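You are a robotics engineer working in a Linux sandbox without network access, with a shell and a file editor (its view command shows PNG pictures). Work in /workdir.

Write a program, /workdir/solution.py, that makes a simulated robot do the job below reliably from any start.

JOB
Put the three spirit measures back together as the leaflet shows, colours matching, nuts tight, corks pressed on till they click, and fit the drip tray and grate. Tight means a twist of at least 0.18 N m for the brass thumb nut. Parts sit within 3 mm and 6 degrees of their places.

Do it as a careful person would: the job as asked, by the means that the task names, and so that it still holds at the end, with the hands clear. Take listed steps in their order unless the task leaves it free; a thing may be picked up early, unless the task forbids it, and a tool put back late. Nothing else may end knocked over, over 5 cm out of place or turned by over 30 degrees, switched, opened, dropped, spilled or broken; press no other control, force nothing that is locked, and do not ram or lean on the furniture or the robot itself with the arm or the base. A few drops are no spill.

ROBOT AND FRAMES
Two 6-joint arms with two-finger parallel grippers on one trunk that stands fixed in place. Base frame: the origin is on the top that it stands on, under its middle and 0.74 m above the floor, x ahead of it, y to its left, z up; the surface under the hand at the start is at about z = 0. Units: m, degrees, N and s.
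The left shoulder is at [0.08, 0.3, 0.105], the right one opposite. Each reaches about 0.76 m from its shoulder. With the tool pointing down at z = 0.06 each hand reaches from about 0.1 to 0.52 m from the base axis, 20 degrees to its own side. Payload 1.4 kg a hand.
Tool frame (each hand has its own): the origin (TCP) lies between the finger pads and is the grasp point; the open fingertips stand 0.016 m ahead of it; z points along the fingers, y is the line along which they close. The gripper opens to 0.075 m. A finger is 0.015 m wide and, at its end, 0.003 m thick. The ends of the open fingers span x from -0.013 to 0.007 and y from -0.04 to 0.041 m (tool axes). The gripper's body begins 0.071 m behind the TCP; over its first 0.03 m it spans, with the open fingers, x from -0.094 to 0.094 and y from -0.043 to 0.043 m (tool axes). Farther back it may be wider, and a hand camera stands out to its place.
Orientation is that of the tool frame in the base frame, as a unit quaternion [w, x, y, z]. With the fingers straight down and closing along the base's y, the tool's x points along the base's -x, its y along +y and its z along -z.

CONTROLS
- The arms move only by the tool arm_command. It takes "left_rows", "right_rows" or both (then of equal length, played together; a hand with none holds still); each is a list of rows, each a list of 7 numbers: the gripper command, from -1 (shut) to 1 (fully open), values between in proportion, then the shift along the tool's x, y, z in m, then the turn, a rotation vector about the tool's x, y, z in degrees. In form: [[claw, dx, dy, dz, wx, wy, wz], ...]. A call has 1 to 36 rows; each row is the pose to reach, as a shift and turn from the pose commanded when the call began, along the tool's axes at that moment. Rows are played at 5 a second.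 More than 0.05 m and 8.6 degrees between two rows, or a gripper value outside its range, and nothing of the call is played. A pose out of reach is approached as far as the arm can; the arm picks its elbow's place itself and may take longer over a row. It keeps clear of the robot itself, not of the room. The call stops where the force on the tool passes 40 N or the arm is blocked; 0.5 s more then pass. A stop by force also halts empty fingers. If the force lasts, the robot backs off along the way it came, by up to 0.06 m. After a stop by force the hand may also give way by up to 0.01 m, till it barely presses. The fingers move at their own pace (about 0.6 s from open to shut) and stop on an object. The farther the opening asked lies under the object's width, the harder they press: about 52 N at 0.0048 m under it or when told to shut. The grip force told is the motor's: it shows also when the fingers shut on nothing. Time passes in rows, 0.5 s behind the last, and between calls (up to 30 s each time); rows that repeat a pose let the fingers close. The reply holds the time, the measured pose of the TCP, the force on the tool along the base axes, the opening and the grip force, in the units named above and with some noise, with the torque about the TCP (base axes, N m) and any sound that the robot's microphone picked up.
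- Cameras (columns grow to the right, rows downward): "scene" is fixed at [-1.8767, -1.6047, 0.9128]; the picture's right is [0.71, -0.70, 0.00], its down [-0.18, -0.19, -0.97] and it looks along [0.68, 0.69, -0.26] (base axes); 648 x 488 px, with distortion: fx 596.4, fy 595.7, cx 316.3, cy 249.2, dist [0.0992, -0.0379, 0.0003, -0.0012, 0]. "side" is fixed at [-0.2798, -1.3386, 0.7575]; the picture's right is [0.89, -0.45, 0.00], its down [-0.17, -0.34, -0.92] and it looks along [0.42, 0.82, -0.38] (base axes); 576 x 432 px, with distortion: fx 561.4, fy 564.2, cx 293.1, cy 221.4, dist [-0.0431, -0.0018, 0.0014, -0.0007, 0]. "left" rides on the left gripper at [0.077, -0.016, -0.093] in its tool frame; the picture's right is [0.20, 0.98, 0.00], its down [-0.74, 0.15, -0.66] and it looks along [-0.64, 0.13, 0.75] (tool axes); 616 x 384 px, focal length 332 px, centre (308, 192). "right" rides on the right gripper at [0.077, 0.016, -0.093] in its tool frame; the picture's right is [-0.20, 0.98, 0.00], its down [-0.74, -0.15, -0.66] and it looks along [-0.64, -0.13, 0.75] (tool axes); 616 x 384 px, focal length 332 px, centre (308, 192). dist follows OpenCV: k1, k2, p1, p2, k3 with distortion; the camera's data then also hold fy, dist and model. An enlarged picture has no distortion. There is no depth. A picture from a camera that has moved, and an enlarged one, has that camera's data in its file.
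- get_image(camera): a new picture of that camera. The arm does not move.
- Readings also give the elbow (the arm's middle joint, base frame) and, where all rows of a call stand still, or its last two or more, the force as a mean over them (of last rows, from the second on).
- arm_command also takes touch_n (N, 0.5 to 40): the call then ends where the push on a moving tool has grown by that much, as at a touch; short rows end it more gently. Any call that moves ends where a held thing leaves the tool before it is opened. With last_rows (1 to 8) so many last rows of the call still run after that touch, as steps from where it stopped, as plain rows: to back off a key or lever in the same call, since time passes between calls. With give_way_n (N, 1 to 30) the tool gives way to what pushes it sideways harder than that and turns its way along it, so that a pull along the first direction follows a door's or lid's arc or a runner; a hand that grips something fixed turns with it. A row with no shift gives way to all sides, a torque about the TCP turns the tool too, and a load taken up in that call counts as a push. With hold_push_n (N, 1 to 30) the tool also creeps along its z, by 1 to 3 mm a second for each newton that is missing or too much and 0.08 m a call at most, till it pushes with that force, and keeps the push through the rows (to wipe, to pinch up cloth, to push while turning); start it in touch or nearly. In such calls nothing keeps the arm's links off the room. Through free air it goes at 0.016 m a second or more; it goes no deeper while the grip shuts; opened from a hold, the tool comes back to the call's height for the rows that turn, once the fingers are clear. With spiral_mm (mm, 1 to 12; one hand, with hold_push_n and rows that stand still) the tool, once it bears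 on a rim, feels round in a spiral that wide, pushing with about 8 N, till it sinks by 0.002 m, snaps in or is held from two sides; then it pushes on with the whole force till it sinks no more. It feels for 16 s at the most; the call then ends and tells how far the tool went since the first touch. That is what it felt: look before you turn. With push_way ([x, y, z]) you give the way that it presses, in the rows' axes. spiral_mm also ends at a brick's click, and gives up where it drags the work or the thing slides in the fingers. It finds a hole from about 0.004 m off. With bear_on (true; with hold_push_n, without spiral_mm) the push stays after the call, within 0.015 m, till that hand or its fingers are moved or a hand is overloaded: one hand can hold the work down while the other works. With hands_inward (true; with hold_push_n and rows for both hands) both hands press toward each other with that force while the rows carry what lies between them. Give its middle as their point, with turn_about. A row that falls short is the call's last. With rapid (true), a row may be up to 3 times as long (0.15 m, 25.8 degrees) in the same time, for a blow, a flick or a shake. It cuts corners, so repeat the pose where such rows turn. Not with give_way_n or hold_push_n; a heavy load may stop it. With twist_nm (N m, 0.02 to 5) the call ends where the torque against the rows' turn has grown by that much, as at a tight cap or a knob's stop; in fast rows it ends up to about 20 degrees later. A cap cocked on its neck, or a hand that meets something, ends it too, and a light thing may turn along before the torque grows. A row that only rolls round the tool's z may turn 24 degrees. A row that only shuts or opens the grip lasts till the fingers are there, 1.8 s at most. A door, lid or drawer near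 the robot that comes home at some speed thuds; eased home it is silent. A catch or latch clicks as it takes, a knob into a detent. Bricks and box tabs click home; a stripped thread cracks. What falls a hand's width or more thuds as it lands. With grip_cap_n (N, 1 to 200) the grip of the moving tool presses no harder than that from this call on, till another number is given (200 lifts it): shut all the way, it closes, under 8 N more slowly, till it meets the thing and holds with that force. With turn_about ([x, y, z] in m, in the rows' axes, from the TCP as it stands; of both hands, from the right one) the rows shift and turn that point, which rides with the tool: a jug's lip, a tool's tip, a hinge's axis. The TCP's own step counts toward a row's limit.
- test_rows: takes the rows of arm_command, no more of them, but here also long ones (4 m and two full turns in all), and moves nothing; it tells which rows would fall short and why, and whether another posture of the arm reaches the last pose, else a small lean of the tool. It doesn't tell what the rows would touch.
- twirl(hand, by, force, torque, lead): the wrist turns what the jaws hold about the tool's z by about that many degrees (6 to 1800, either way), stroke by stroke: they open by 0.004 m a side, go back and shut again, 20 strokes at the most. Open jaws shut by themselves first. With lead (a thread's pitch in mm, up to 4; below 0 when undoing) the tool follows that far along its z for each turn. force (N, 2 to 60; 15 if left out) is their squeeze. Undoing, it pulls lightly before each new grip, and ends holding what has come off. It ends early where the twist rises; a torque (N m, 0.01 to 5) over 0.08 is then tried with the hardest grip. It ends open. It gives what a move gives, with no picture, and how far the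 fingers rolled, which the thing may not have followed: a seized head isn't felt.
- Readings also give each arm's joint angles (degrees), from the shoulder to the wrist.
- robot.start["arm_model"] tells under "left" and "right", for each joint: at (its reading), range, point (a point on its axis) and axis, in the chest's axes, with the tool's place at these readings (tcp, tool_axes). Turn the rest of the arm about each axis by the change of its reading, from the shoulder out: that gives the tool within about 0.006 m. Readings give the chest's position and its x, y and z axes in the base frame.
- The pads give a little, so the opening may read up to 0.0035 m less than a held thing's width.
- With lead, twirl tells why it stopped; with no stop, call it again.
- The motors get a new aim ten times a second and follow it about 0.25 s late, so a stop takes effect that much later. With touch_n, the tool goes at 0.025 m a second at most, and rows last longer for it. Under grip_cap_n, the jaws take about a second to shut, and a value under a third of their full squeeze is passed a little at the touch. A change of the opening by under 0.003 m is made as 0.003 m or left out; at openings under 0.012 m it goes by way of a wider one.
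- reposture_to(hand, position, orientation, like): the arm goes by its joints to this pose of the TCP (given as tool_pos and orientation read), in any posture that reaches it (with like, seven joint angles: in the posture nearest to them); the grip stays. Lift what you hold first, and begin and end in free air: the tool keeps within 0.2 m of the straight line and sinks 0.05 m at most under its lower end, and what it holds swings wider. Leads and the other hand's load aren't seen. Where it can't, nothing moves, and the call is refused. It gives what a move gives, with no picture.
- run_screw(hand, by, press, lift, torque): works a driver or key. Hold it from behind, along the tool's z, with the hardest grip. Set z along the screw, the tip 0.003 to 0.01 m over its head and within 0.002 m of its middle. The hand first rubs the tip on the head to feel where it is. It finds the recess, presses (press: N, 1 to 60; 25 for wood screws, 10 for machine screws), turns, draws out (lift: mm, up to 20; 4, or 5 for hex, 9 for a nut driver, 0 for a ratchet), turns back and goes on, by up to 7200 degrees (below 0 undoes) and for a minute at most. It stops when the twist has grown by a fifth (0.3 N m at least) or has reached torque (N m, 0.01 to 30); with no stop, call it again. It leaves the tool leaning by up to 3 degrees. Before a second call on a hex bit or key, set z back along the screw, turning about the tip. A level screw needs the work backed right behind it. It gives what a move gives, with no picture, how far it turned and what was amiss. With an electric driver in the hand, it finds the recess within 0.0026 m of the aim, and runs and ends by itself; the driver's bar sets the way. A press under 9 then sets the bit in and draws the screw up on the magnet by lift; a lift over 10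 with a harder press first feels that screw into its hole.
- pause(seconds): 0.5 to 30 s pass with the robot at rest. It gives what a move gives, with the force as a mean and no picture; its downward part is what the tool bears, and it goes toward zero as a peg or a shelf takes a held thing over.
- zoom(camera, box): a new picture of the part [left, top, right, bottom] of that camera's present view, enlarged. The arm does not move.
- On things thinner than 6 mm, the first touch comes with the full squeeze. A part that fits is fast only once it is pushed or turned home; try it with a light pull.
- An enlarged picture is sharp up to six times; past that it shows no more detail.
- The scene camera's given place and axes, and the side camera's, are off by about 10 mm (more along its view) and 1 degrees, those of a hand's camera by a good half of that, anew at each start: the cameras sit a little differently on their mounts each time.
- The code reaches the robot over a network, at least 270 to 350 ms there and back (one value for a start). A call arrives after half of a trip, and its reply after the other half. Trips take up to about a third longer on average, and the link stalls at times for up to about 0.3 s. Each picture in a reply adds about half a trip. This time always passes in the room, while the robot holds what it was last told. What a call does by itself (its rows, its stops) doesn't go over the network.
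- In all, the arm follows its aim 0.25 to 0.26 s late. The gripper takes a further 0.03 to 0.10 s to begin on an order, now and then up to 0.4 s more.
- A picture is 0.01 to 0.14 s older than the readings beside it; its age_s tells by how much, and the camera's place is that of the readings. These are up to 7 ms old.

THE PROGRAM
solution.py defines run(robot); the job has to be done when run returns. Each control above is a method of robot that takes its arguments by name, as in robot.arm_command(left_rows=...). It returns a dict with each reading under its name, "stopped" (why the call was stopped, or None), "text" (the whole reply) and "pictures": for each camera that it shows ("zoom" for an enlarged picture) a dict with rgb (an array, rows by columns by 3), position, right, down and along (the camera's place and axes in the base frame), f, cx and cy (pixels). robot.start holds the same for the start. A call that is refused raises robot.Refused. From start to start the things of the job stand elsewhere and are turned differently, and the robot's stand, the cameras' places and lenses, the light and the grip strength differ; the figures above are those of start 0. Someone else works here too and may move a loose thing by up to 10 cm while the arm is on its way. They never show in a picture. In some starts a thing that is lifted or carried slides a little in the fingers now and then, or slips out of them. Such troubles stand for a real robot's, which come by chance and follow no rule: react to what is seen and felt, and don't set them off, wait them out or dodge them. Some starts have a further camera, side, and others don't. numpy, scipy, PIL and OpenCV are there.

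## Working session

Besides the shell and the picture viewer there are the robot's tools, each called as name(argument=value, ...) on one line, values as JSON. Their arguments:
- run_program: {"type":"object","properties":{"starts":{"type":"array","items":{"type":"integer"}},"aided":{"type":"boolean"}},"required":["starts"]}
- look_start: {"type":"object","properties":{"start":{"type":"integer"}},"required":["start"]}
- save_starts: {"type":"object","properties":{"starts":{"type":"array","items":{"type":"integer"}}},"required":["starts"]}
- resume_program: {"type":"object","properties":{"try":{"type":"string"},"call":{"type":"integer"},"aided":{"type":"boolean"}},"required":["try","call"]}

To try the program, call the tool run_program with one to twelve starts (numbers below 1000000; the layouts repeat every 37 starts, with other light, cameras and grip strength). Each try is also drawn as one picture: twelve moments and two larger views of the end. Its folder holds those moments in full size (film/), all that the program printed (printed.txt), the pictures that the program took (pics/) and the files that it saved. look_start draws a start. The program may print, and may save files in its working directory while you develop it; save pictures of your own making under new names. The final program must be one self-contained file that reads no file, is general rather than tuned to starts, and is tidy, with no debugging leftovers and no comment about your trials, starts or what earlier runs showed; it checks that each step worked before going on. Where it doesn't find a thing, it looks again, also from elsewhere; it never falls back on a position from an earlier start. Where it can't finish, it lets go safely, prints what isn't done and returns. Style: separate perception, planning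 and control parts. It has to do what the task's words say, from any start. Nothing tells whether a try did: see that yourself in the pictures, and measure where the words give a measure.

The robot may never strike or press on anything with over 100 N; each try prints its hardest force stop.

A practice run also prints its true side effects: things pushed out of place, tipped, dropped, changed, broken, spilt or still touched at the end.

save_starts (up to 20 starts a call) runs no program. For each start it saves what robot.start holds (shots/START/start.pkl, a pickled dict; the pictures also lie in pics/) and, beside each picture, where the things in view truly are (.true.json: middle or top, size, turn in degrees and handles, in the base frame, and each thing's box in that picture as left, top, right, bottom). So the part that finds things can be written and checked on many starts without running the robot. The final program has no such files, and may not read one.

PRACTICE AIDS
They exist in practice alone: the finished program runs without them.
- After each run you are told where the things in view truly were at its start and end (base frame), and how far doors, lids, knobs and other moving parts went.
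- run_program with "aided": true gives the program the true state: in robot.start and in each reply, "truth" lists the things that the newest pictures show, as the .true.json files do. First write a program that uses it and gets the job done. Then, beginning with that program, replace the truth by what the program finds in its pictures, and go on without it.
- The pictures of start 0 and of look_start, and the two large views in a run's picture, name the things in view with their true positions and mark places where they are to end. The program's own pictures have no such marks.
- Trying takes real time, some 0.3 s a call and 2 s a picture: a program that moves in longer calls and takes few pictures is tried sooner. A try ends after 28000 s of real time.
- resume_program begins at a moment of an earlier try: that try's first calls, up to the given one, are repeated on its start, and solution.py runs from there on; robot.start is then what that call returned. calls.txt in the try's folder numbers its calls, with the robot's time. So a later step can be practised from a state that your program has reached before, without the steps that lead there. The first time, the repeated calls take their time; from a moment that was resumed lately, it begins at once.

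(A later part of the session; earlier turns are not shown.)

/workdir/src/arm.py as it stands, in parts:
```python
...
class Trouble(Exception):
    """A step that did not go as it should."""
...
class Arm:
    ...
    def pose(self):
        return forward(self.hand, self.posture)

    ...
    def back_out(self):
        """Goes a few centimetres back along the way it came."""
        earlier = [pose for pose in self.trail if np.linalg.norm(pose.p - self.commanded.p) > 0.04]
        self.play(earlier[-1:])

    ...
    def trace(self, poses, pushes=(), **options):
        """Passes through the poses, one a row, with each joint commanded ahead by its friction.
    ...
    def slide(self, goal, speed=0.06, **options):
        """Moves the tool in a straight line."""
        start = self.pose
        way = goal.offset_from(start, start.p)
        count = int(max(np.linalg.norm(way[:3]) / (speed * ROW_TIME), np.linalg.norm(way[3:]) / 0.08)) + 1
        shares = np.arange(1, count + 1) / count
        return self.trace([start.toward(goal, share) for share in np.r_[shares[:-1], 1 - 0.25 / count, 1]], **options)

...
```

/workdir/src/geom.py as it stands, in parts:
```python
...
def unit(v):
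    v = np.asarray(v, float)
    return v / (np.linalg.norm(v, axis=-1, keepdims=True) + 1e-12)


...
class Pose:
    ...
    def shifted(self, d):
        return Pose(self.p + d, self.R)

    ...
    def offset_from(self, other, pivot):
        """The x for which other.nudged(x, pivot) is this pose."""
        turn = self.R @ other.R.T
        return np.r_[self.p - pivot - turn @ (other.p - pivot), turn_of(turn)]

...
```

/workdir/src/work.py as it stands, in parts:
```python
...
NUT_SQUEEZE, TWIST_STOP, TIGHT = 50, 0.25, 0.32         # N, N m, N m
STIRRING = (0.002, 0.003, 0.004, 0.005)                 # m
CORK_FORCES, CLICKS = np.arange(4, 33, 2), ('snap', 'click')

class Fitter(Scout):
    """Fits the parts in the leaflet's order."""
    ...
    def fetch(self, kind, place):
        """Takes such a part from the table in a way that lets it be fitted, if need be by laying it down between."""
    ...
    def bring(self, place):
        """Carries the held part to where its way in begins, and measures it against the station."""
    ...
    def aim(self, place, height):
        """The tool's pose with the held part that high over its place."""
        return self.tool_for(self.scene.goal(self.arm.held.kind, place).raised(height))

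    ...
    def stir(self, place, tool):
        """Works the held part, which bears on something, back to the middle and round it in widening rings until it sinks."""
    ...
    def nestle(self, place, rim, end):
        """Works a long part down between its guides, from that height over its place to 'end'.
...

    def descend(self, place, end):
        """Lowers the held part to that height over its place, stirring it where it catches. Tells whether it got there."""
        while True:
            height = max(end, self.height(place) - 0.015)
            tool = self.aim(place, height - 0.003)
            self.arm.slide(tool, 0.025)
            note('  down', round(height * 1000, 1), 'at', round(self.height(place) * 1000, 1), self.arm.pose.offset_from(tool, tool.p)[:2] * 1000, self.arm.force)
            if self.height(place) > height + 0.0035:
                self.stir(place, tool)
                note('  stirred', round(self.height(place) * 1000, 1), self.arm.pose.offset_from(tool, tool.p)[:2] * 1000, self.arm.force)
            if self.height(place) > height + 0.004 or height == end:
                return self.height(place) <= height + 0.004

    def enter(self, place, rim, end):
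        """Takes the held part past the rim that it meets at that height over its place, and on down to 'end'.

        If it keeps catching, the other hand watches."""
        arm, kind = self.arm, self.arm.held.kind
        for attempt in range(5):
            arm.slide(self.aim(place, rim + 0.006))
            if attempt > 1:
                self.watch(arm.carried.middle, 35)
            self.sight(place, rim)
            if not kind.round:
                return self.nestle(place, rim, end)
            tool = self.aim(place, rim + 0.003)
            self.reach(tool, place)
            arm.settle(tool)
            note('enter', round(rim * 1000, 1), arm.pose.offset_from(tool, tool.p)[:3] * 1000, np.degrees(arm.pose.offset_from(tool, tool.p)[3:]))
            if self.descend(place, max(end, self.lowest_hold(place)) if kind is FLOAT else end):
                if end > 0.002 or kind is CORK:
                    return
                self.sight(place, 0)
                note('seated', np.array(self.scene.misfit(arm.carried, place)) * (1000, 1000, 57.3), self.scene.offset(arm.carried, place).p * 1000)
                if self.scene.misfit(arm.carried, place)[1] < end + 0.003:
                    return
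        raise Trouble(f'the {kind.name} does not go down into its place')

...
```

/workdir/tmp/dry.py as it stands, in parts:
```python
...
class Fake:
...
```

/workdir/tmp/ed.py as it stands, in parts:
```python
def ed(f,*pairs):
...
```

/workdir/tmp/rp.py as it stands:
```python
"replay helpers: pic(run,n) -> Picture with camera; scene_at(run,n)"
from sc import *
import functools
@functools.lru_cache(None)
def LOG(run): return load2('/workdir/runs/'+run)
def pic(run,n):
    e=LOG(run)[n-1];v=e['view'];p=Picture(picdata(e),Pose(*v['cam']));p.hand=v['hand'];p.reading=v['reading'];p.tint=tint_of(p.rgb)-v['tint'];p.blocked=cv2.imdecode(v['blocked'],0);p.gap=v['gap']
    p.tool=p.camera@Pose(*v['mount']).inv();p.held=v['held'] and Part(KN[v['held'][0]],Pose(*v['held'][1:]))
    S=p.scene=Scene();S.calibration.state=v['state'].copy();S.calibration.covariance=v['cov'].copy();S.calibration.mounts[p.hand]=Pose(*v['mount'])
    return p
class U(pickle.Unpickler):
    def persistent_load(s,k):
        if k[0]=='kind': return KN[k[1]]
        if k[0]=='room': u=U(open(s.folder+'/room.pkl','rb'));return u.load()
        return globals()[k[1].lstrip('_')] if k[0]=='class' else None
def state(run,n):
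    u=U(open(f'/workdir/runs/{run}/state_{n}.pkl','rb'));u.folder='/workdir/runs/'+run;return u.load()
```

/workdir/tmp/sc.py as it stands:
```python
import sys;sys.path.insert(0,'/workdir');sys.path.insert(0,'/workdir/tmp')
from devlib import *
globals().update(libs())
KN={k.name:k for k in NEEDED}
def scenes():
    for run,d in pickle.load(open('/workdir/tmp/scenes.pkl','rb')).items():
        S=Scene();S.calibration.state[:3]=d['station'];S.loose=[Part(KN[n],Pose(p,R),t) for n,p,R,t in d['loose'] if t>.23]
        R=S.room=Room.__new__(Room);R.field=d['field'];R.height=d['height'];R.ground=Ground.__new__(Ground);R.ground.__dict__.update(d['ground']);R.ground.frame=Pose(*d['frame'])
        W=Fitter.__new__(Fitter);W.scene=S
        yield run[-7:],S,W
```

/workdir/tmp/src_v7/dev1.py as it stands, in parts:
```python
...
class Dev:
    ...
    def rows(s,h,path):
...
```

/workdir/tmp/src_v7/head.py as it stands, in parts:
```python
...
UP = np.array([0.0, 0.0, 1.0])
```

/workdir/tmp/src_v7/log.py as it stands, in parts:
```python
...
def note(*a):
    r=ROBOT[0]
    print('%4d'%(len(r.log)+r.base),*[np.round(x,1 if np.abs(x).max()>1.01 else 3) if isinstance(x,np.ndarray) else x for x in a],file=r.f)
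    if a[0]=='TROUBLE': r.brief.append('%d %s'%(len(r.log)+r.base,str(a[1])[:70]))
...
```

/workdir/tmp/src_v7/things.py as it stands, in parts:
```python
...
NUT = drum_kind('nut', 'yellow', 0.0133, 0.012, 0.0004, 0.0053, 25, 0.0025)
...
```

```bash
cd /workdir; grep -h TRIAL runs/034*/notes.txt | python3 -c "
import sys,collections
d=collections.defaultdict(list)
for l in sys.stdin:
    w=l.split();d[(w[2],w[4])].append((int(w[5]),int(w[6])))
for k in sorted(d):
    v=[x for x in d[k] if x[1]>0];print(k,len(d[k]),'caught',len(v),'freed',sum(x[0] for x in v),[x[1] for x in v if x[0]])
"; grep -h TRIAL runs/034*/notes.txt | grep -v " 1 0 " | cut -c1-150 | head -70; tail -25 runs/034_start41/notes.txt | cut -c1-200
```

```text
('cork', 'closed') 28 caught 27 freed 16 [1, 1, 1, 1, 1, 1, 1, 1, 1, 1, 1, 1, 1, 1, 1, 1]
('cork', 'old') 29 caught 26 freed 8 [1, 1, 1, 1, 1, 1, 1, 1]
('cork', 'r15') 26 caught 25 freed 23 [2, 1, 1, 1, 1, 3, 1, 1, 1, 1, 3, 1, 1, 1, 3, 1, 2, 1, 1, 1, 2, 2, 2]
('cork', 'r3') 29 caught 26 freed 20 [2, 3, 1, 3, 1, 1, 1, 1, 2, 3, 1, 1, 1, 3, 1, 2, 1, 1, 2, 1]
('nut', 'closed') 14 caught 11 freed 7 [1, 1, 1, 1, 1, 1, 1]
('nut', 'old') 18 caught 13 freed 7 [1, 1, 1, 1, 1, 1, 1]
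('nut', 'r15') 21 caught 12 freed 11 [2, 1, 1, 1, 1, 3, 1, 1, 3, 1, 2]
('nut', 'r3') 16 caught 12 freed 10 [1, 2, 1, 1, 1, 3, 1, 3, 1, 1]
  98 TRIAL cork 67 r3 1 2 [-0.6  3.8] [16.8, 16.9, 16.7, 3.0, 1.7]
 109 TRIAL cork 67 closed 0 1 [-0.6  3.8] [16.4, 16.4, 15.9]
 116 TRIAL cork 67 old 0 1 [-0.6  3.8] [16.2, 16.6, 16.3]
 123 TRIAL cork 67 r15 1 2 [-0.6  3.8] [16.4, 16.7, 16.5, 9.5, 6.5]
 139 TRIAL cork 67 r3 0 3 [4.3 0.2] [17.1, 16.9, 17.1, 17.0, 17.1, 16.6, 16.8]
 150 TRIAL cork 67 r15 0 3 [4.3 0.2] [16.7, 17.1, 16.8, 17.0, 16.5, 17.0, 16.6]
 159 TRIAL cork 67 old 0 1 [4.3 0.2] [16.6, 16.7, 16.3]
 170 TRIAL cork 67 closed 0 1 [4.3 0.2] [16.6, 16.5, 16.4]
 179 TRIAL cork 67 old 0 1 [ 2.7 -2.8] [17.4, 17.4, 17.1]
 192 TRIAL cork 67 r3 1 3 [ 2.7 -2.8] [17.0, 17.1, 17.2, 17.2, 16.8, 4.6, 4.6]
 201 TRIAL cork 67 r15 1 1 [ 2.7 -2.8] [16.6, 8.1, 3.3]
 213 TRIAL cork 67 closed 0 1 [ 2.7 -2.8] [16.5, 16.7, 16.4]
 226 TRIAL cork 67 closed 1 1 [ 3.4 -1.4] [17.6, 13.6, 2.2]
 234 TRIAL cork 67 r15 1 1 [ 3.4 -1.4] [16.9, 8.8, 5.7]
 243 TRIAL cork 67 old 0 1 [ 3.4 -1.4] [17.2, 17.5, 17.0]
 252 TRIAL cork 67 r3 1 1 [ 3.4 -1.4] [17.2, 3.8, 4.1]
 264 TRIAL cork 67 old 1 1 [-1.7 -3.7] [17.0, 1.5, 2.1]
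 272 TRIAL cork 67 r15 1 1 [-1.7 -3.7] [16.8, 16.4, 6.3]
 285 TRIAL cork 67 r3 1 3 [-1.7 -3.7] [16.8, 16.6, 16.6, 16.7, 16.7, 2.9, 2.6]
 294 TRIAL cork 67 closed 1 1 [-1.7 -3.7] [12.2, 7.4, 3.7]
 305 TRIAL cork 67 old 0 1 [3.4 0. ] [17.4, 17.6, 17.3]
 318 TRIAL cork 67 r3 0 3 [3.4 0. ] [17.2, 17.5, 17.2, 17.3, 17.3, 17.4, 17.2]
 327 TRIAL cork 67 r15 1 1 [3.4 0. ] [17.2, 9.5, 6.1]
 334 TRIAL cork 67 closed 0 1 [3.4 0. ] [17.0, 16.3, 16.3]
 371 TRIAL nut -34 old 1 1 [2.2 3.7] [36.7, 18.0, 18.4]
 389 TRIAL nut -34 r3 1 1 [ 4.3 -0.5] [37.0, 28.3, 22.5]
 413 TRIAL nut -34 r15 1 2 [-1.   3.5] [36.7, 37.2, 37.0, 30.2, 20.9]
 422 TRIAL nut -34 r3 1 2 [-1.   3.5] [36.9, 37.2, 37.0, 27.2, 19.2]
 434 TRIAL nut -34 old 1 1 [-3.5 -1. ] [37.0, 24.3, 24.7]
 115 TRIAL cork -76 closed 1 1 [ 3.7 -1. ] [17.6, 12.5, 9.4]
 128 TRIAL cork -76 r3 0 3 [ 3.7 -1. ] [18.0, 16.7, 18.3, 17.0, 18.2, 17.0, 18.4]
 141 TRIAL cork -76 r15 0 3 [ 3.7 -1. ] [18.4, 18.4, 18.6, 18.5, 18.6, 18.6, 18.8]
 150 TRIAL cork -76 old 0 1 [ 3.7 -1. ] [18.9, 19.6, 18.8]
 164 TRIAL cork -76 r15 1 3 [-1.3 -3.7] [18.7, 18.4, 19.2, 18.5, 18.6, 7.9, 3.2]
 173 TRIAL cork -76 old 0 1 [-1.3 -3.7] [18.8, 19.4, 18.7]
 183 TRIAL cork -76 r3 0 3 [-1.3 -3.7] [19.0, 17.6, 18.6, 17.9, 18.9, 17.7, 18.9]
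 195 TRIAL cork -76 closed 1 1 [-1.3 -3.7] [19.1, 3.8, 3.4]
 207 TRIAL cork -76 r3 1 1 [-3.4 -1.3] [17.3, 0.8, 1.9]
 216 TRIAL cork -76 old 0 1 [-3.4 -1.3] [17.9, 18.1, 17.7]
 228 TRIAL cork -76 closed 1 1 [-3.4 -1.3] [18.4, 2.4, 2.6]
 101 TRIAL cork -58 r3 1 1 [ 3.2 -1. ] [17.1, 3.3, 1.7]
 109 TRIAL cork -58 old 1 1 [ 3.2 -1. ] [17.6, 3.9, 3.8]
 118 TRIAL cork -58 r15 1 1 [ 3.2 -1. ] [18.2, 5.0, 2.2]
 122 TRIAL cork -58 closed 1 1 [ 3.2 -1. ] [16.6, 2.5, 2.8]
 130 TRIAL cork -58 old 1 1 [-3.3 -0.3] [19.4, 6.7, 8.5]
 136 TRIAL cork -58 r15 1 1 [-3.3 -0.3] [15.3, 10.2, 10.4]
 148 TRIAL cork -58 closed 1 1 [-3.3 -0.3] [13.0, 18.3, 8.7]
 157 TRIAL cork -58 r3 1 1 [-3.3 -0.3] [18.7, 7.2, 6.5]
 169 TRIAL cork -58 closed 1 1 [2.5 2.1] [17.4, 4.9, 4.6]
 176 TRIAL cork -58 r15 1 1 [2.5 2.1] [16.6, 5.2, 3.5]
 180 TRIAL cork -58 r3 1 1 [2.5 2.1] [16.2, 1.9, 3.3]
 197 TRIAL cork -58 old 1 1 [-2.7 -1.8] [18.4, 4.3, 5.0]
 204 TRIAL cork -58 r15 1 1 [-2.7 -1.8] [12.1, 7.1, 7.6]
 216 TRIAL cork -58 closed 0 1 [-2.7 -1.8] [12.5, 15.4, 10.1]
 222 TRIAL cork -58 r3 1 2 [-2.7 -1.8] [18.8, 17.8, 14.3, 1.0, 2.6]
 283 TRIAL nut -36 r3 1 1 [0.7 3.4] [35.1, 20.3, 18.3]
 309 TRIAL nut -36 old 0 1 [-1.1  3.2] [34.8, 33.1, 32.6]
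 324 TRIAL nut -36 r15 1 1 [ 3.1 -1.5] [33.9, 20.3, 15.4]
 332 TRIAL nut -36 closed 1 1 [ 3.1 -1.5] [33.1, 17.7, 14.9]
 340 TRIAL nut -36 old 0 1 [ 3.1 -1.5] [33.4, 33.2, 32.5]
 347 TRIAL nut -36 r3 1 1 [ 3.1 -1.5] [32.5, 11.7, 14.1]
 360 TRIAL nut -36 closed 0 1 [ 2.1 -3.5] [33.3, 32.7, 32.2]
 366 TRIAL nut -36 old 0 1 [ 2.1 -3.5] [32.5, 27.8, 27.3]
 372 TRIAL nut -36 r3 1 1 [ 2.1 -3.5] [32.6, 11.3, 12.7]
 378 TRIAL nut -36 r15 1 1 [ 2.1 -3.5] [32.7, 20.7, 16.5]
 394 TRIAL nut -36 r3 1 3 [-1.6  3. ] [32.6, 31.8, 32.2, 32.0, 32.1, 19.9, 20.2]
 403 TRIAL nut -36 closed 1 1 [-1.6  3. ] [32.4, 20.2, 19.1]
 412 TRIAL nut -36 r15 1 1 [-1.6  3. ] [32.5, 26.1, 23.2]
 418 TRIAL nut -36 old 1 1 [-1.6  3. ] [32.9, 19.8, 20.3]
 111 TRIAL cork -72 closed 0 1 [ 2.3 -2.6] [18.2, 17.7, 18.2]
 114   stirring [ 1.6 -0.6 -0. ] 12.5 [ 1.  -2.2 -2.1] [0.345, 0.234, 0.198] y-117 t1 [0.183, 0.214]
 115 TRIAL cork -76 closed 1 1 [ 3.7 -1. ] [17.6, 12.5, 9.4]
 128 TRIAL cork -76 r3 0 3 [ 3.7 -1. ] [18.0, 16.7, 18.3, 17.0, 18.2, 17.0, 18.4]
 141 TRIAL cork -76 r15 0 3 [ 3.7 -1. ] [18.4, 18.4, 18.6, 18.5, 18.6, 18.6, 18.8]
 150 TRIAL cork -76 old 0 1 [ 3.7 -1. ] [18.9, 19.6, 18.8]
 152   held cork [-0.038 -0.018  0.077] [-0.004  0.059  0.05 ] 0.77 99 gap 0.021
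 153   station right doubt [2.3 2.  4. ] shift [ 0.2 -2.   0.2 -0.2 -0.  -0.3] 0.66 131
 164 TRIAL cork -76 r15 1 3 [-1.3 -3.7] [18.7, 18.4, 19.2, 18.5, 18.6, 7.9, 3.2]
 173 TRIAL cork -76 old 0 1 [-1.3 -3.7] [18.8, 19.4, 18.7]
 183 TRIAL cork -76 r3 0 3 [-1.3 -3.7] [19.0, 17.6, 18.6, 17.9, 18.9, 17.7, 18.9]
 191   stirring [ 0.5 -3.9 -0. ] 19.8 [-0.6 -1.8 -0.7] [0.343, 0.24, 0.204] y-112 t2 [0.189, 0.22]
 192   stirring [ 1.9 -2.7 -0. ] 19.3 [-0.9 -5.6 -0.7] [0.342, 0.238, 0.204] y-112 t2 [0.189, 0.22]
 193   stirring [ 1.8 -0.4 -0. ] 17.3 [-2.1 -5.9  0. ] [0.345, 0.236, 0.202] y-112 t2 [0.187, 0.218]
 194   stirring [ 0.1  2.  -0. ] 3.8 [-1.8 -3.4 -3.2] [0.345, 0.235, 0.188] y-112 t1 [0.172, 0.203]
 195 TRIAL cork -76 closed 1 1 [-1.3 -3.7] [19.1, 3.8, 3.4]
 197   held cork [-0.138 -0.017  0.074] [ 0.005 -0.045 -0.089] 0.68 99 gap 0.021
 198   station right doubt [2.3 1.9 3.9] shift [-1.7  0.1  2.   0.1 -0.1  0.1] 0.76 113
 207 TRIAL cork -76 r3 1 1 [-3.4 -1.3] [17.3, 0.8, 1.9]
 216 TRIAL cork -76 old 0 1 [-3.4 -1.3] [17.9, 18.1, 17.7]
 224   stirring [ 0.7 -3.4 -0. ] 19.3 [-0.1 -1.6  1. ] [0.345, 0.24, 0.204] y-111 t2 [0.189, 0.22]
 225   stirring [ 1.5 -2.1 -0. ] 18.6 [-0.6 -2.5  0.8] [0.345, 0.238, 0.204] y-111 t2 [0.189, 0.22]
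 226   stirring [ 1.5 -0.5 -0. ] 16.3 [-1.6 -5.3  1.3] [0.345, 0.235, 0.202] y-111 t1 [0.187, 0.217]
 227   stirring [ 1.1  2.8 -0. ] 2.4 [-2.  -5.7 -0.3] [0.345, 0.236, 0.187] y-111 t1 [0.172, 0.203]
 228 TRIAL cork -76 closed 1 1 [-3.4 -1.3] [18.4, 2.4, 2.6]
 231   # stopped in row 1 (right hand): the arm was blocked; the commanded pose is now the measured one
```

```bash
cd /workdir; cat > tmp/t1.py <<'E'
from rp import *
L=LOG('034_start41')
for n in range(226,236):
    e=L[n-1];o=e.get('out',{});a=e['args'];rows=a.get('right_rows') or a.get('left_rows')
    print(n,e['name'],rows and (len(rows),np.round(rows[0],4),np.round(rows[-1],4)),o.get('right_tool_pos'),o.get('right_joint angles'),o.get('right_contact_force'),o.get('stopped'))
E
cd tmp; python3 t1.py; grep -n -B8 -A22 "left the tool" ../runs/034_start53/notes.txt | cut -c1-170 | head -50
```

```text
226 arm_command (18, array([-1.    ,  0.0065, -0.0044,  0.0018,  0.6538,  0.8227,  0.0114]), array([-1.    ,  0.0035, -0.0006,  0.001 ,  0.053 ,  0.425 , -0.2144])) [0.322, 0.2356, 0.2311] [69.2, 22.5, 0.0, 93.1, -20.1, 111.0, 6.8] [-1.6, -5.3, 1.3] None
227 arm_command (18, array([-1.    ,  0.0043, -0.0034,  0.0015,  0.083 ,  0.5965,  0.1646]), array([-1.    ,  0.0002,  0.001 ,  0.002 ,  0.0594,  0.0899, -0.0161])) [0.3216, 0.2367, 0.2171] [69.1, 23.4, 0.0, 93.5, -19.6, 110.5, 6.9] [-2.0, -5.7, -0.3] None
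228 arm_command (2, array([-1.    ,  0.0003,  0.0016, -0.0009,  0.2184,  0.0461,  0.3451]), array([-1.    ,  0.0003,  0.0025, -0.0003,  0.2766,  0.0038,  0.3994])) [0.3206, 0.2377, 0.2172] [69.5, 23.6, 0.0, 92.9, -18.8, 111.3, 7.1] [-2.5, -8.0, 0.3] None
229 arm_command (3, array([-1.    , -0.0166,  0.0006, -0.0046, -0.4275, -0.3078,  0.1298]), array([-1.    , -0.0357,  0.0007, -0.0076, -0.559 , -1.2913,  0.5147])) [0.3221, 0.2378, 0.2289] [69.3, 23.4, 0.0, 89.4, -14.1, 111.2, 7.0] [1.1, 1.5, -1.2] None
230 arm_command (1, array([-1.    , -0.0059,  0.0005,  0.0015, -0.1702, -1.2731,  0.5532]), array([-1.    , -0.0059,  0.0005,  0.0015, -0.1702, -1.2731,  0.5532])) [0.3221, 0.238, 0.2318] [69.3, 23.3, 0.0, 89.2, -14.1, 111.3, 7.0] [-0.8, -3.3, -2.6] None
231 arm_command (1, array([-1.    , -0.0035,  0.0002,  0.0015, -0.1854, -0.9942,  0.4738]), array([-1.    , -0.0035,  0.0002,  0.0015, -0.1854, -0.9942,  0.4738])) [0.3228, 0.2364, 0.2286] [69.2, 23.3, 0.0, 89.4, -13.5, 111.3, 7.1] [0.8, 0.3, 1.0] stopped in row 1 (right hand): the arm was blocked; the commanded pose is now the measured one
232 arm_command (1, array([-1.    , -0.0004,  0.    , -0.0001,  0.    ,  0.    ,  0.    ]), array([-1.    , -0.0004,  0.    , -0.0001,  0.    ,  0.    ,  0.    ])) [0.3228, 0.2364, 0.2286] [69.2, 23.3, 0.0, 89.4, -13.5, 111.2, 7.1] [-0.3, -0.3, 0.2] None
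233 arm_command (1, array([-0.064,  0.   ,  0.   ,  0.   ,  0.   ,  0.   ,  0.   ]), array([-0.064,  0.   ,  0.   ,  0.   ,  0.   ,  0.   ,  0.   ])) [0.3227, 0.2365, 0.2286] [69.2, 23.3, 0.0, 89.3, -13.5, 111.3, 7.1] [-0.8, -1.7, -1.2] None
234 arm_command (4, array([-0.064 , -0.005 ,  0.0019, -0.018 ,  0.0983, -0.4801,  0.5214]), array([-0.064 , -0.0039,  0.0027, -0.048 ,  0.1563,  0.3089,  0.4195])) [0.2918, 0.2058, 0.2375] [71.7, 14.5, 0.0, 99.2, -14.4, 113.7, 7.6] [1.2, 3.8, 1.0] None
235 arm_command (22, array([-0.064 , -0.0216, -0.0011, -0.0085, -0.342 , -2.3315,  0.9483]), array([-0.064 ,  0.0019, -0.3473, -0.5082, 76.4001, 26.7243, 39.8968])) [0.2079, -0.4052, 0.2895] [-37.5, -35.0, 0.0, 95.0, 77.3, 88.1, 1.7] [-0.6, -0.1, 1.0] None
79- 280   down 5.3 at 0.8 [0.423 0.429] [-0.5 -1.7 -0.6]
80- 281   down 1.0 at 0.8 [0.423 0.237] [-0.4 -0.3  2.8]
81- 288 inspect nut -> nut [ 0.241 -0.052  0.005] [0. 0. 1.] 0.68
82- 288 move nut left cost 0.75 lean 30.0 None
83- 292 take nut left [ 2.6 -4.2  6.1] 0.75
84- 302 gripped 0.0254 21.8 [1.2 0.8 1.5]
85- 304   held nut [ 1.8 -0.  -0.2] [ 0.209 -0.696 -0.484] 0.79 182 gap 0.0254
86- 304 bring 0.6
87: 305   # stopped in row 4 (left hand): the held thing left the tool; the commanded pose is now the measured one
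88: 305 TROUBLE the left arm was held up: stopped in row 4 (left hand): the held thing left the tool; the commanded pose is now the measured one
89- 311 inspect nut -> nut [ 0.374 -0.12   0.008] [0. 0. 1.] 0.72
90- 311 move nut right cost 0.96 lean 40.0 None
91- 315 take nut right [-2.4  3.5 -2.5] 0.74
92- 321 gripped 0.0259 26.6 [ 2.5 -0.5  1.8]
93- 323   held nut [ 0.307 -0.049 -0.406] [-0.017 -0.072  0.055] 0.79 176 gap 0.0259
94- 323 bring 0.4
95- 325   held nut [ 0.8  0.1 -1. ] [-0.009  0.239  0.047] 0.77 174 gap 0.0259
96- 326   station right doubt [2.1 2.  2.8] shift [-0.6  1.6  0.7  0.2  0.1 -0.1] 0.71 619
97- 328   held nut [-0.117 -0.045  0.115] [-0.041  0.204  0.128] 0.73 171 gap 0.0259
98- 329   station right doubt [1.  1.  1.2] shift [-0.251  0.153  0.158 -0.052 -0.041 -0.092] 0.69 686
99- 339 TRIAL nut -40 r15 1 3 [-2.1 -2.2] [35.0, 34.7, 35.1, 34.8, 35.0, 22.4, 14.2]
100- 346 TRIAL nut -40 r3 1 0 [-2.1 -2.2] [15.7]
101- 348   held nut [ 0.083 -0.02  -0.104] [-0.009  0.355  0.025] 0.73 173 gap 0.0259
102- 349   station right doubt [2.  1.9 2.7] shift [ 0.925 -0.453  0.466  0.201  0.147 -0.349] 0.7 717
103- 356 TRIAL nut -40 closed 1 0 [-3.   0.1] [18.6]
104- 358   held nut [ 0.098  0.051 -0.141] [0.003 0.069 0.002] 0.75 172 gap 0.0259
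105- 359   station right doubt [1.5 1.5 2.1] shift [-1.   1.3 -0.5  0.   0.1  0. ] 0.71 671
106- 366 TRIAL nut -40 r15 1 0 [-3.3 -0.2] [19.6]
107- 368   held nut [ 0.498  0.117 -0.164] [ 0.1  1.2 -0.2] 0.73 170 gap 0.0257
108- 369   station right doubt [1.6 1.5 2.2] shift [-0.181  0.307 -0.202 -0.009  0.082 -0.1  ] 0.7 686
109- 375 TRIAL nut -40 r15 1 1 [-2.2 -2.9] [35.2, 23.4, 14.9]
110- 383   stirring [ 0.3  2.6 -0. ] 12.4 [-0.5 -2.1 -1. ] [0.299, -0.052, 0.006] y135 t0 [0.0, 0.012]
```

```bash
cd /workdir/tmp; python3 - <<'E'
from ed import ed
ed('work',
"STIRRING = (0.002, 0.003, 0.004, 0.005)                 # m\n","RUBBING = ((0.005, 0), (0.006, 0.005), (0.006, -0.005), (0.008, 0))     # to and fro, and aside (m)\n",
"    def stir(self, place, tool):…    def nestle(",'''    def rub(self, place, stroke, aside):
        """Rubs the held part lightly to and fro on the rim that it has met, while it drifts aside and back."""
        arm, tool, steps = self.arm, self.aim(place, self.height(place)), np.arange(1, 19)[:, None]
        across = unit(tool.R[:, 1] * (1, 1, 0))
        shifts = stroke * np.sin(steps * np.pi / 3) * np.cross(across, UP) + aside * np.sin(steps * np.pi / 18) * across
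        arm.trace([tool.shifted(shift) for shift in shifts], [(-1.5 * UP, arm.held.pose.p)] * len(steps))

''',
"    def descend(self, place, end):…    def enter(",'''    def descend(self, place, end):
        """Lowers the held part to that height over its place, rubbing it free where it catches. Tells whether it got there."""
        while True:
            height = max(end, self.height(place) - 0.015)
            tool = self.aim(place, height - 0.003)
            self.arm.slide(tool, 0.025)
            note('  down', round(height * 1000, 1), 'at', round(self.height(place) * 1000, 1), self.arm.pose.offset_from(tool, tool.p)[:2] * 1000, self.arm.force)
            for stroke, aside in RUBBING:
                if self.height(place) > height + (0.004 if aside or stroke > 0.005 else 0.0035):
                    self.rub(place, stroke, aside)
                    self.arm.slide(tool, 0.025)
                    note('  stirred', round(self.height(place) * 1000, 1), self.arm.pose.offset_from(tool, tool.p)[:2] * 1000, self.arm.force)
            if self.height(place) > height + 0.004 or height == end:
                return self.height(place) <= height + 0.004

''',
"        for attempt in range(5):\n            arm.slide(self.aim(place, rim + 0.006))","        for attempt in range(4):\n            arm.slide(self.aim(place, rim + 0.006))",
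"        raise Trouble(f'the {kind.name} does not go down into its place')","        arm.slide(self.aim(place, rim + 0.006))\n        raise Trouble(f'the {kind.name} does not go down into its place')",
)
ed('work',"if self.height(place) > height + (0.004 if aside or stroke > 0.005 else 0.0035):","if self.height(place) > height + CAUGHT:",
"""            if self.height(place) > height + 0.004 or height == end:
                return self.height(place) <= height + 0.004
""","""            if self.height(place) > height + CAUGHT + 0.001:
                return False
            if height == end:
                return True
""",
"RUBBING = (","CAUGHT = 0.0035         # a part that stays this far above where it is lowered to has met something\nRUBBING = (")
E
cd ..; ./build.sh; cat src/coll.py src/calib.py
```

```text
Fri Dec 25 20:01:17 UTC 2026


# ---------------------------------------------------------------- planning: room and paths

FINGER_BALLS = np.array([       # x, distance outside the pad, z, radius (tool axes)
    [-0.003, 0.0015, 0.012, 0.004], [-0.005, 0.002, 0.005, 0.005], [-0.012, 0.002, -0.002, 0.005],
    [-0.003, 0.002, -0.003, 0.005], [-0.006, 0.004, -0.013, 0.007], [-0.020, 0.004, -0.015, 0.007],
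    [-0.007, 0.008, -0.029, 0.010], [-0.028, 0.008, -0.031, 0.010], [-0.008, 0.011, -0.047, 0.013],
    [-0.032, 0.011, -0.047, 0.013], [-0.052, 0.011, -0.049, 0.013], [-0.009, 0.012, -0.066, 0.015],
    [-0.034, 0.012, -0.066, 0.015], [-0.058, 0.012, -0.066, 0.015], [-0.080, 0.012, -0.070, 0.015]])
BODY_BALLS = np.array(
    [[x, y, -0.086, 0.017] for x in (-0.011, -0.034, -0.057, -0.079) for y in (-0.026, 0.0, 0.026)]
    + [[-0.044, 0.0, z, 0.032] for z in (-0.115, -0.14, -0.166)])
CAMERA_BALLS = np.array([[0.0, 0.003, -0.122, 0.008], [0.02, 0.007, -0.117, 0.008], [0.04, 0.011, -0.112, 0.008],
                         [0.06, 0.014, -0.107, 0.008], [0.085, 0.018, -0.103, 0.022]])
TRUNK_POSTS = [(0.0, 0.0, 0.049, 0.042), (0.0, 0.0, 0.041, 0.1)]
TRUNK_BALLS = np.array([[-0.37 * z, 0.0, 0.1 + z, 0.026] for z in np.arange(0, 0.45, 0.025)] + [[-0.13, 0.0, 0.63, 0.1]])
ARM_RADIUS = 0.044          # of the base column and the upper arm, as the hand has to respect them
FOLD_LIMIT = np.radians(80)     # of the elbow's angle and 0.45 of the wrist's pitch together


def hand_balls(hand, gap, load=None):
    """Balls (x, y, z, radius) in the tool frame that cover the hand and what it holds."""
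    finger = FINGER_BALLS + (0, gap / 2, 0, 0)
    balls = [finger, finger * (1, -1, 1, 1), BODY_BALLS, CAMERA_BALLS * (1, side_of(hand), 1, 1)]
    return np.vstack(balls if load is None else balls + [load])


def arm_balls(hand, q, balls):
    """Centres (n, m, 3) and radii (m) of the hand's balls and of those that cover the arm, for postures (n, 6)."""
    (shoulder, elbow, wrist, swing, tcp), axes = arm_frames(hand, q)
    crook = elbow + axes[2] @ (0.04, 0, 0.06)
    links = [(shoulder + (elbow - shoulder) * t, 0.04) for t in (0.4, 0.6, 0.8, 1.0)]
    links += [(crook + (wrist - crook) * t, 0.036) for t in (0.0, 0.25, 0.5, 0.75, 1.0)]
    links += [((wrist + swing) / 2, 0.038)] + [(swing + axes[3] @ (0, 0, z), 0.036) for z in (0.035, 0.069)]
    centres = np.concatenate([tcp[:, None] + balls[:, :3] @ axes[4].swapaxes(1, 2),
                              np.stack([centre for centre, _ in links], axis=1)], axis=1)
    return centres, np.r_[balls[:, 3], [radius for _, radius in links]]


def own_clearance(hand, q, centres, radii):
    """The least gap between the hand's balls and the arm's own base column and upper arm."""
    places, axes = arm_frames(hand, q)
    along, rel = axes[1][:, None, :, 2], centres - places[0][:, None]
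    upper = np.linalg.norm(rel - along * (rel * along).sum(-1, keepdims=True).clip(0, UPPER_ARM[2]), axis=-1)
    rel = centres - ARM_BASE[hand]
    column = np.linalg.norm(rel - UP * rel[..., 2:].clip(None, 0), axis=-1)
    return np.minimum((np.minimum(upper, column) - radii).min(1) - ARM_RADIUS, 0.23 * (FOLD_LIMIT - q[:, 2] - 0.45 * q[:, 3]))


class Obstacles:
    """The room and the upright cylinders, boxes and balls that an arm has to keep clear of."""

    def __init__(self, room=None):
        self.room, self.posts, self.boxes, self.balls = room, list(TRUNK_POSTS), [], TRUNK_BALLS

    def add_post(self, x, y, radius, top):
        self.posts.append((x, y, radius, top))

    def add_box(self, pose, low, high):
        self.boxes.append((pose, np.add(low, high) / 2, np.subtract(high, low) / 2))

    def distance(self, points):
        """From each point (..., 3) to the nearest obstacle."""
        shape, points = points.shape[:-1], points.reshape(-1, 3).astype(np.float32)
        x, y, radius, top = np.array(self.posts, np.float32).T
        out, up = np.hypot(points[:, :1] - x, points[:, 1:2] - y) - radius, points[:, 2:] - top
        nearest = (np.hypot(out.clip(0), up.clip(0)) + np.maximum(out, up).clip(None, 0)).min(1)
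        for pose, middle, half in self.boxes:
            out = np.abs((points - pose.p) @ pose.R - middle) - half
            nearest = np.minimum(nearest, np.linalg.norm(out.clip(0), axis=1) + out.max(1).clip(None, 0))
        centres, radii = self.balls[:, :3].astype(np.float32), self.balls[:, 3].astype(np.float32)
        squared = (points ** 2).sum(1)[:, None] - 2 * points @ centres.T + (centres ** 2).sum(1)
        nearest = np.minimum(nearest, (np.sqrt(squared.clip(0)) - radii).min(1))
        if self.room:
            nearest = np.minimum(nearest, self.room.distance(points))
        return nearest.reshape(shape)

    def in_view(self, point, eyes, start):
        """How far the lines of sight from the eyes pass the obstacles by, until they are 'start' from the point."""
        shares = np.linspace(start / np.linalg.norm(eyes - point, axis=1), 0.9, 14, axis=1)
        return self.distance(point + (eyes - point)[:, None] * shares[..., None]).min(1)

    def clearance(self, hand, q, balls, table_margin=0.0):
        """The least gap between the arm and the obstacles or the table, for postures (n, 6).

        Near the fingertips the table counts as table_margin farther away, so that they may go down to it."""
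        q = np.atleast_2d(q)
        valid = joint_room(q) > 0
        gaps = np.full(len(q), -1.0)
        if valid.any():
            centres, radii = arm_balls(hand, q[valid], balls)
            near_tips = np.r_[balls[:, 2] > -0.035, np.zeros(len(radii) - len(balls), bool)]
            above_table = centres[..., 2] + table_margin * near_tips
            gaps[valid] = np.minimum((np.minimum(self.distance(centres), above_table) - radii).min(1),
                                     own_clearance(hand, q[valid], centres[:, :len(balls)], balls[:, 3]))
        return gaps


JOINT_LEVER = np.array([0.45, 0.45, 0.35, 0.3, 0.3, 0.25])     # rough travel of the hand (m) per radian


def travel(a, b):
    return np.linalg.norm((np.asarray(b) - a) * JOINT_LEVER, axis=-1)


def plan_path(hand, start, goal, obstacles, balls, margin=0.025):
    """Corners of a joint path from start to goal. Close to its ends it may be as tight as they are."""
    ends = np.clip([start, goal], JOINT_LOW + 1e-3, JOINT_HIGH - 1e-3)
    allowed = np.minimum(obstacles.clearance(hand, ends, balls), margin) - 0.002

    def is_free(a, b):
        q = np.linspace(a, b, int(travel(a, b) / 0.012) + 2)
        need = np.minimum(margin, np.minimum(allowed[0] + 0.15 * travel(ends[0], q), allowed[1] + 0.15 * travel(ends[1], q)))
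        return (obstacles.clearance(hand, q, balls) >= need).all()

    def shortened(path):
        kept = [0]
        while kept[-1] < len(path) - 1:
            kept.append(next(j for j in range(len(path) - 1, kept[-1], -1)
                             if j == kept[-1] + 1 or is_free(path[kept[-1]], path[j])))
        return [path[i] for i in kept]

    if is_free(*ends):
        return list(ends)
    random = np.random.default_rng(0)
    middle = ends.mean(0)
    lifts = [np.radians([0, -s, -e, 0, 0, 0]) for s, e in ((12, 0), (12, 12), (30, 0), (25, 20), (45, 5))]
    routes = [[middle + lift] for lift in lifts] + [[ends[0] + a, ends[1] + b] for a in lifts for b in lifts]
    routes += [[end + lift] for end in ends for lift in lifts]
    for route in sorted(([ends[0], *via, ends[1]] for via in routes), key=lambda r: travel(r[:-1], r[1:]).sum()):
        if all(is_free(a, b) for a, b in zip(route, route[1:])):
            return shortened(route)
    trees = [[[ends[0]]], [[ends[1]]]]
    for attempt in range(1200):
        grown, other = trees[attempt % 2], trees[1 - attempt % 2]
        aim = ends[0] + random.uniform(-0.2, 1.2) * (ends[1] - ends[0]) + random.normal(size=6) * 0.5
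        branch = min(grown, key=lambda b: travel(b[-1], aim))
        tip = branch[-1] + (aim - branch[-1]) * min(1, 0.12 / travel(branch[-1], aim))
        if is_free(branch[-1], tip):
            grown.append(branch + [tip])
            link = min(other, key=lambda b: travel(b[-1], tip))
            if is_free(tip, link[-1]):
                path = grown[-1] + link[::-1]
                return shortened(path[::-1] if attempt % 2 else path)
    return None


# ---------------------------------------------------------------- perception: where the hands truly are

def gravity_torques(hand, q):
    """Roughly what the arm's weight puts on each joint (N m)."""
    (shoulder, elbow, wrist, swing, tcp), axes = arm_frames(hand, q)
    masses = [((shoulder + elbow) / 2, 1.3), ((elbow + wrist) / 2, 1.3), (swing + axes[3] @ (0, 0, 0.04), 0.4),
              (tcp + axes[4] @ (-0.04, 0, -0.115), 0.9)]
    pitch = axes[0][:, 1]
    joints = [(shoulder, pitch, 0), (elbow, pitch, 1), (wrist, pitch, 2), (swing, axes[3][:, 2], 3),
              (swing, axes[4][:, 2], 3)]
    return np.array([0.0] + [9.81 * np.cross(UP, sum(m * (c - place) for c, m in masses[first:])) @ axis
                             for place, axis, first in joints])


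class Calibration:
    """A Kalman filter for the station's place and for how the links stray from the joint readings.

    Each joint has an offset, a give under gravity, a play, and a part that holds for the present posture only."""

    LOCAL = np.radians([0.2, 0.25, 0.25, 0.35, 0.35, 0.35])
    SPREAD = np.r_[np.radians([1, 1, 1, 2.5, 2.5, 2.5, 0, 0.15, 0.15, 0.7, 0.7, 0.7, 0, 0, 0, 0.3, 0.3, 0.3]), LOCAL]
    FIT_NOISE = np.diag([0.00015] * 3 + [0.001] * 3) ** 2

    def __init__(self):
        size = len(self.SPREAD)
        self.slots = {hand: 3 + size * i + np.arange(size) for i, hand in enumerate(HANDS)}
        self.state = np.zeros(3 + 2 * size)
        self.covariance = np.diag(np.r_[0.02, 0.02, 0.06, self.SPREAD, self.SPREAD] ** 2)
        self.mounts = {hand: nominal_mount(hand) for hand in HANDS}

    @property
    def station(self):
        return Pose((*self.state[:2], 0), about(2, self.state[2]))

    def place_station(self, pose):
        self.state[:3] = (*pose.p[:2], heading_of(pose.R[:, 0]))

    @staticmethod
    def terms(hand, q):
        load = gravity_torques(hand, q)
        return np.hstack([np.eye(6), np.diag(load), np.diag(np.tanh(load / 0.1)), np.eye(6)])

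    def stray(self, hand, q):
        return self.terms(hand, q) @ self.state[self.slots[hand]]

    def tool(self, hand, reading):
        return forward(hand, reading + self.stray(hand, reading))

    def camera(self, hand, reading):
        return self.tool(hand, reading) @ self.mounts[hand]

    def moved(self, hand, distance):
        """The farther the hand has gone, the less of the last posture's own error is left."""
        local, kept = self.slots[hand][-6:], np.exp(-distance / 0.25)
        self.state[local] *= kept
        self.covariance[local] *= kept
        self.covariance[:, local] *= kept
        self.covariance[local, local] += (1 - kept ** 2) * self.LOCAL ** 2

    def apparent_shift(self, hand, reading, pivot):
        """How each entry of the state shifts and turns the station about the pivot, as this camera sees it."""
        effect = np.zeros((6, len(self.state)))
        effect[0, 0] = effect[1, 1] = effect[5, 2] = 1
        effect[:3, 2] = np.cross(UP, pivot - self.station.p)
        joints = jacobian(hand, reading)
        joints[:3] += np.cross(joints[3:].T, pivot - forward(hand, reading).p).T
        effect[:, self.slots[hand]] = -joints @ self.terms(hand, reading)
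        return effect

    def spread(self, hand, reading, pivot):
        effect = self.apparent_shift(hand, reading, pivot)
        return effect @ self.covariance @ effect.T + self.FIT_NOISE

    def learn(self, hand, reading, fit):
        """Takes in a fit of the station that was made with this filter's station as guess and its spread."""
        spread = self.spread(hand, reading, fit.pivot)
        gain = self.covariance @ self.apparent_shift(hand, reading, fit.pivot).T @ np.linalg.inv(spread)
        self.state += gain @ fit.pose.offset_from(self.station, fit.pivot)
        self.covariance -= gain @ (spread - np.linalg.inv(np.linalg.inv(spread) + fit.information)) @ gain.T


def fit_mount(hand, pictures):
    """Where the camera sits on the hand, from pictures of the open fingers that are set in the tool frame."""
    mount, shape = nominal_mount(hand), fingers_shape(FULL_OPENING)
    spread = [0.005] * 3 + [0.004] * 3
    fits = [fit_shape(pictures, shape, Pose(), spread, mount.p, reach=0.014, starts=[Pose(mount.R[:, 2] * depth)], blur=0.001)
            for depth in (-0.008, -0.004, 0.0, 0.004, 0.008)]
    best = max(fits, key=lambda fit: fit.support)
    return best.pose.inv() @ mount if best.support > 0.55 else None
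```

```bash
cd /workdir/tmp; python3 - <<'E'
from ed import ed
ed('work',"        arm.slide(self.aim(place, rim + 0.006))\n        raise Trouble(f'the {kind.name} does not go down","        if self.height(place) > rim - 0.006:\n            arm.slide(self.aim(place, rim + 0.006))\n        raise Trouble(f'the {kind.name} does not go down")
E
cd ..; ./build.sh; cp -r src tmp/src_v8; cd tmp; cat > t2.py <<'E'
import sys;sys.argv=['x','zz']
exec(open('dry.py').read())
for run,S,_ in scenes():
    F=Fake();F.gap=1;F.width=0;W=Fitter(F);W.scene=S
    for a in W.arms.values(): a.calibration=S.calibration
    W.fetch(NUT,'red');W.bring('red');W.rub('red',.006,.005);print(W.height('red'),F.calls);W.arm.back_out();print(W.height('red'),F.calls)
    break
E
python3 t2.py
```

```text
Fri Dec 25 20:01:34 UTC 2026
0.043951493675303904 11
0.06820107021500674 12
```

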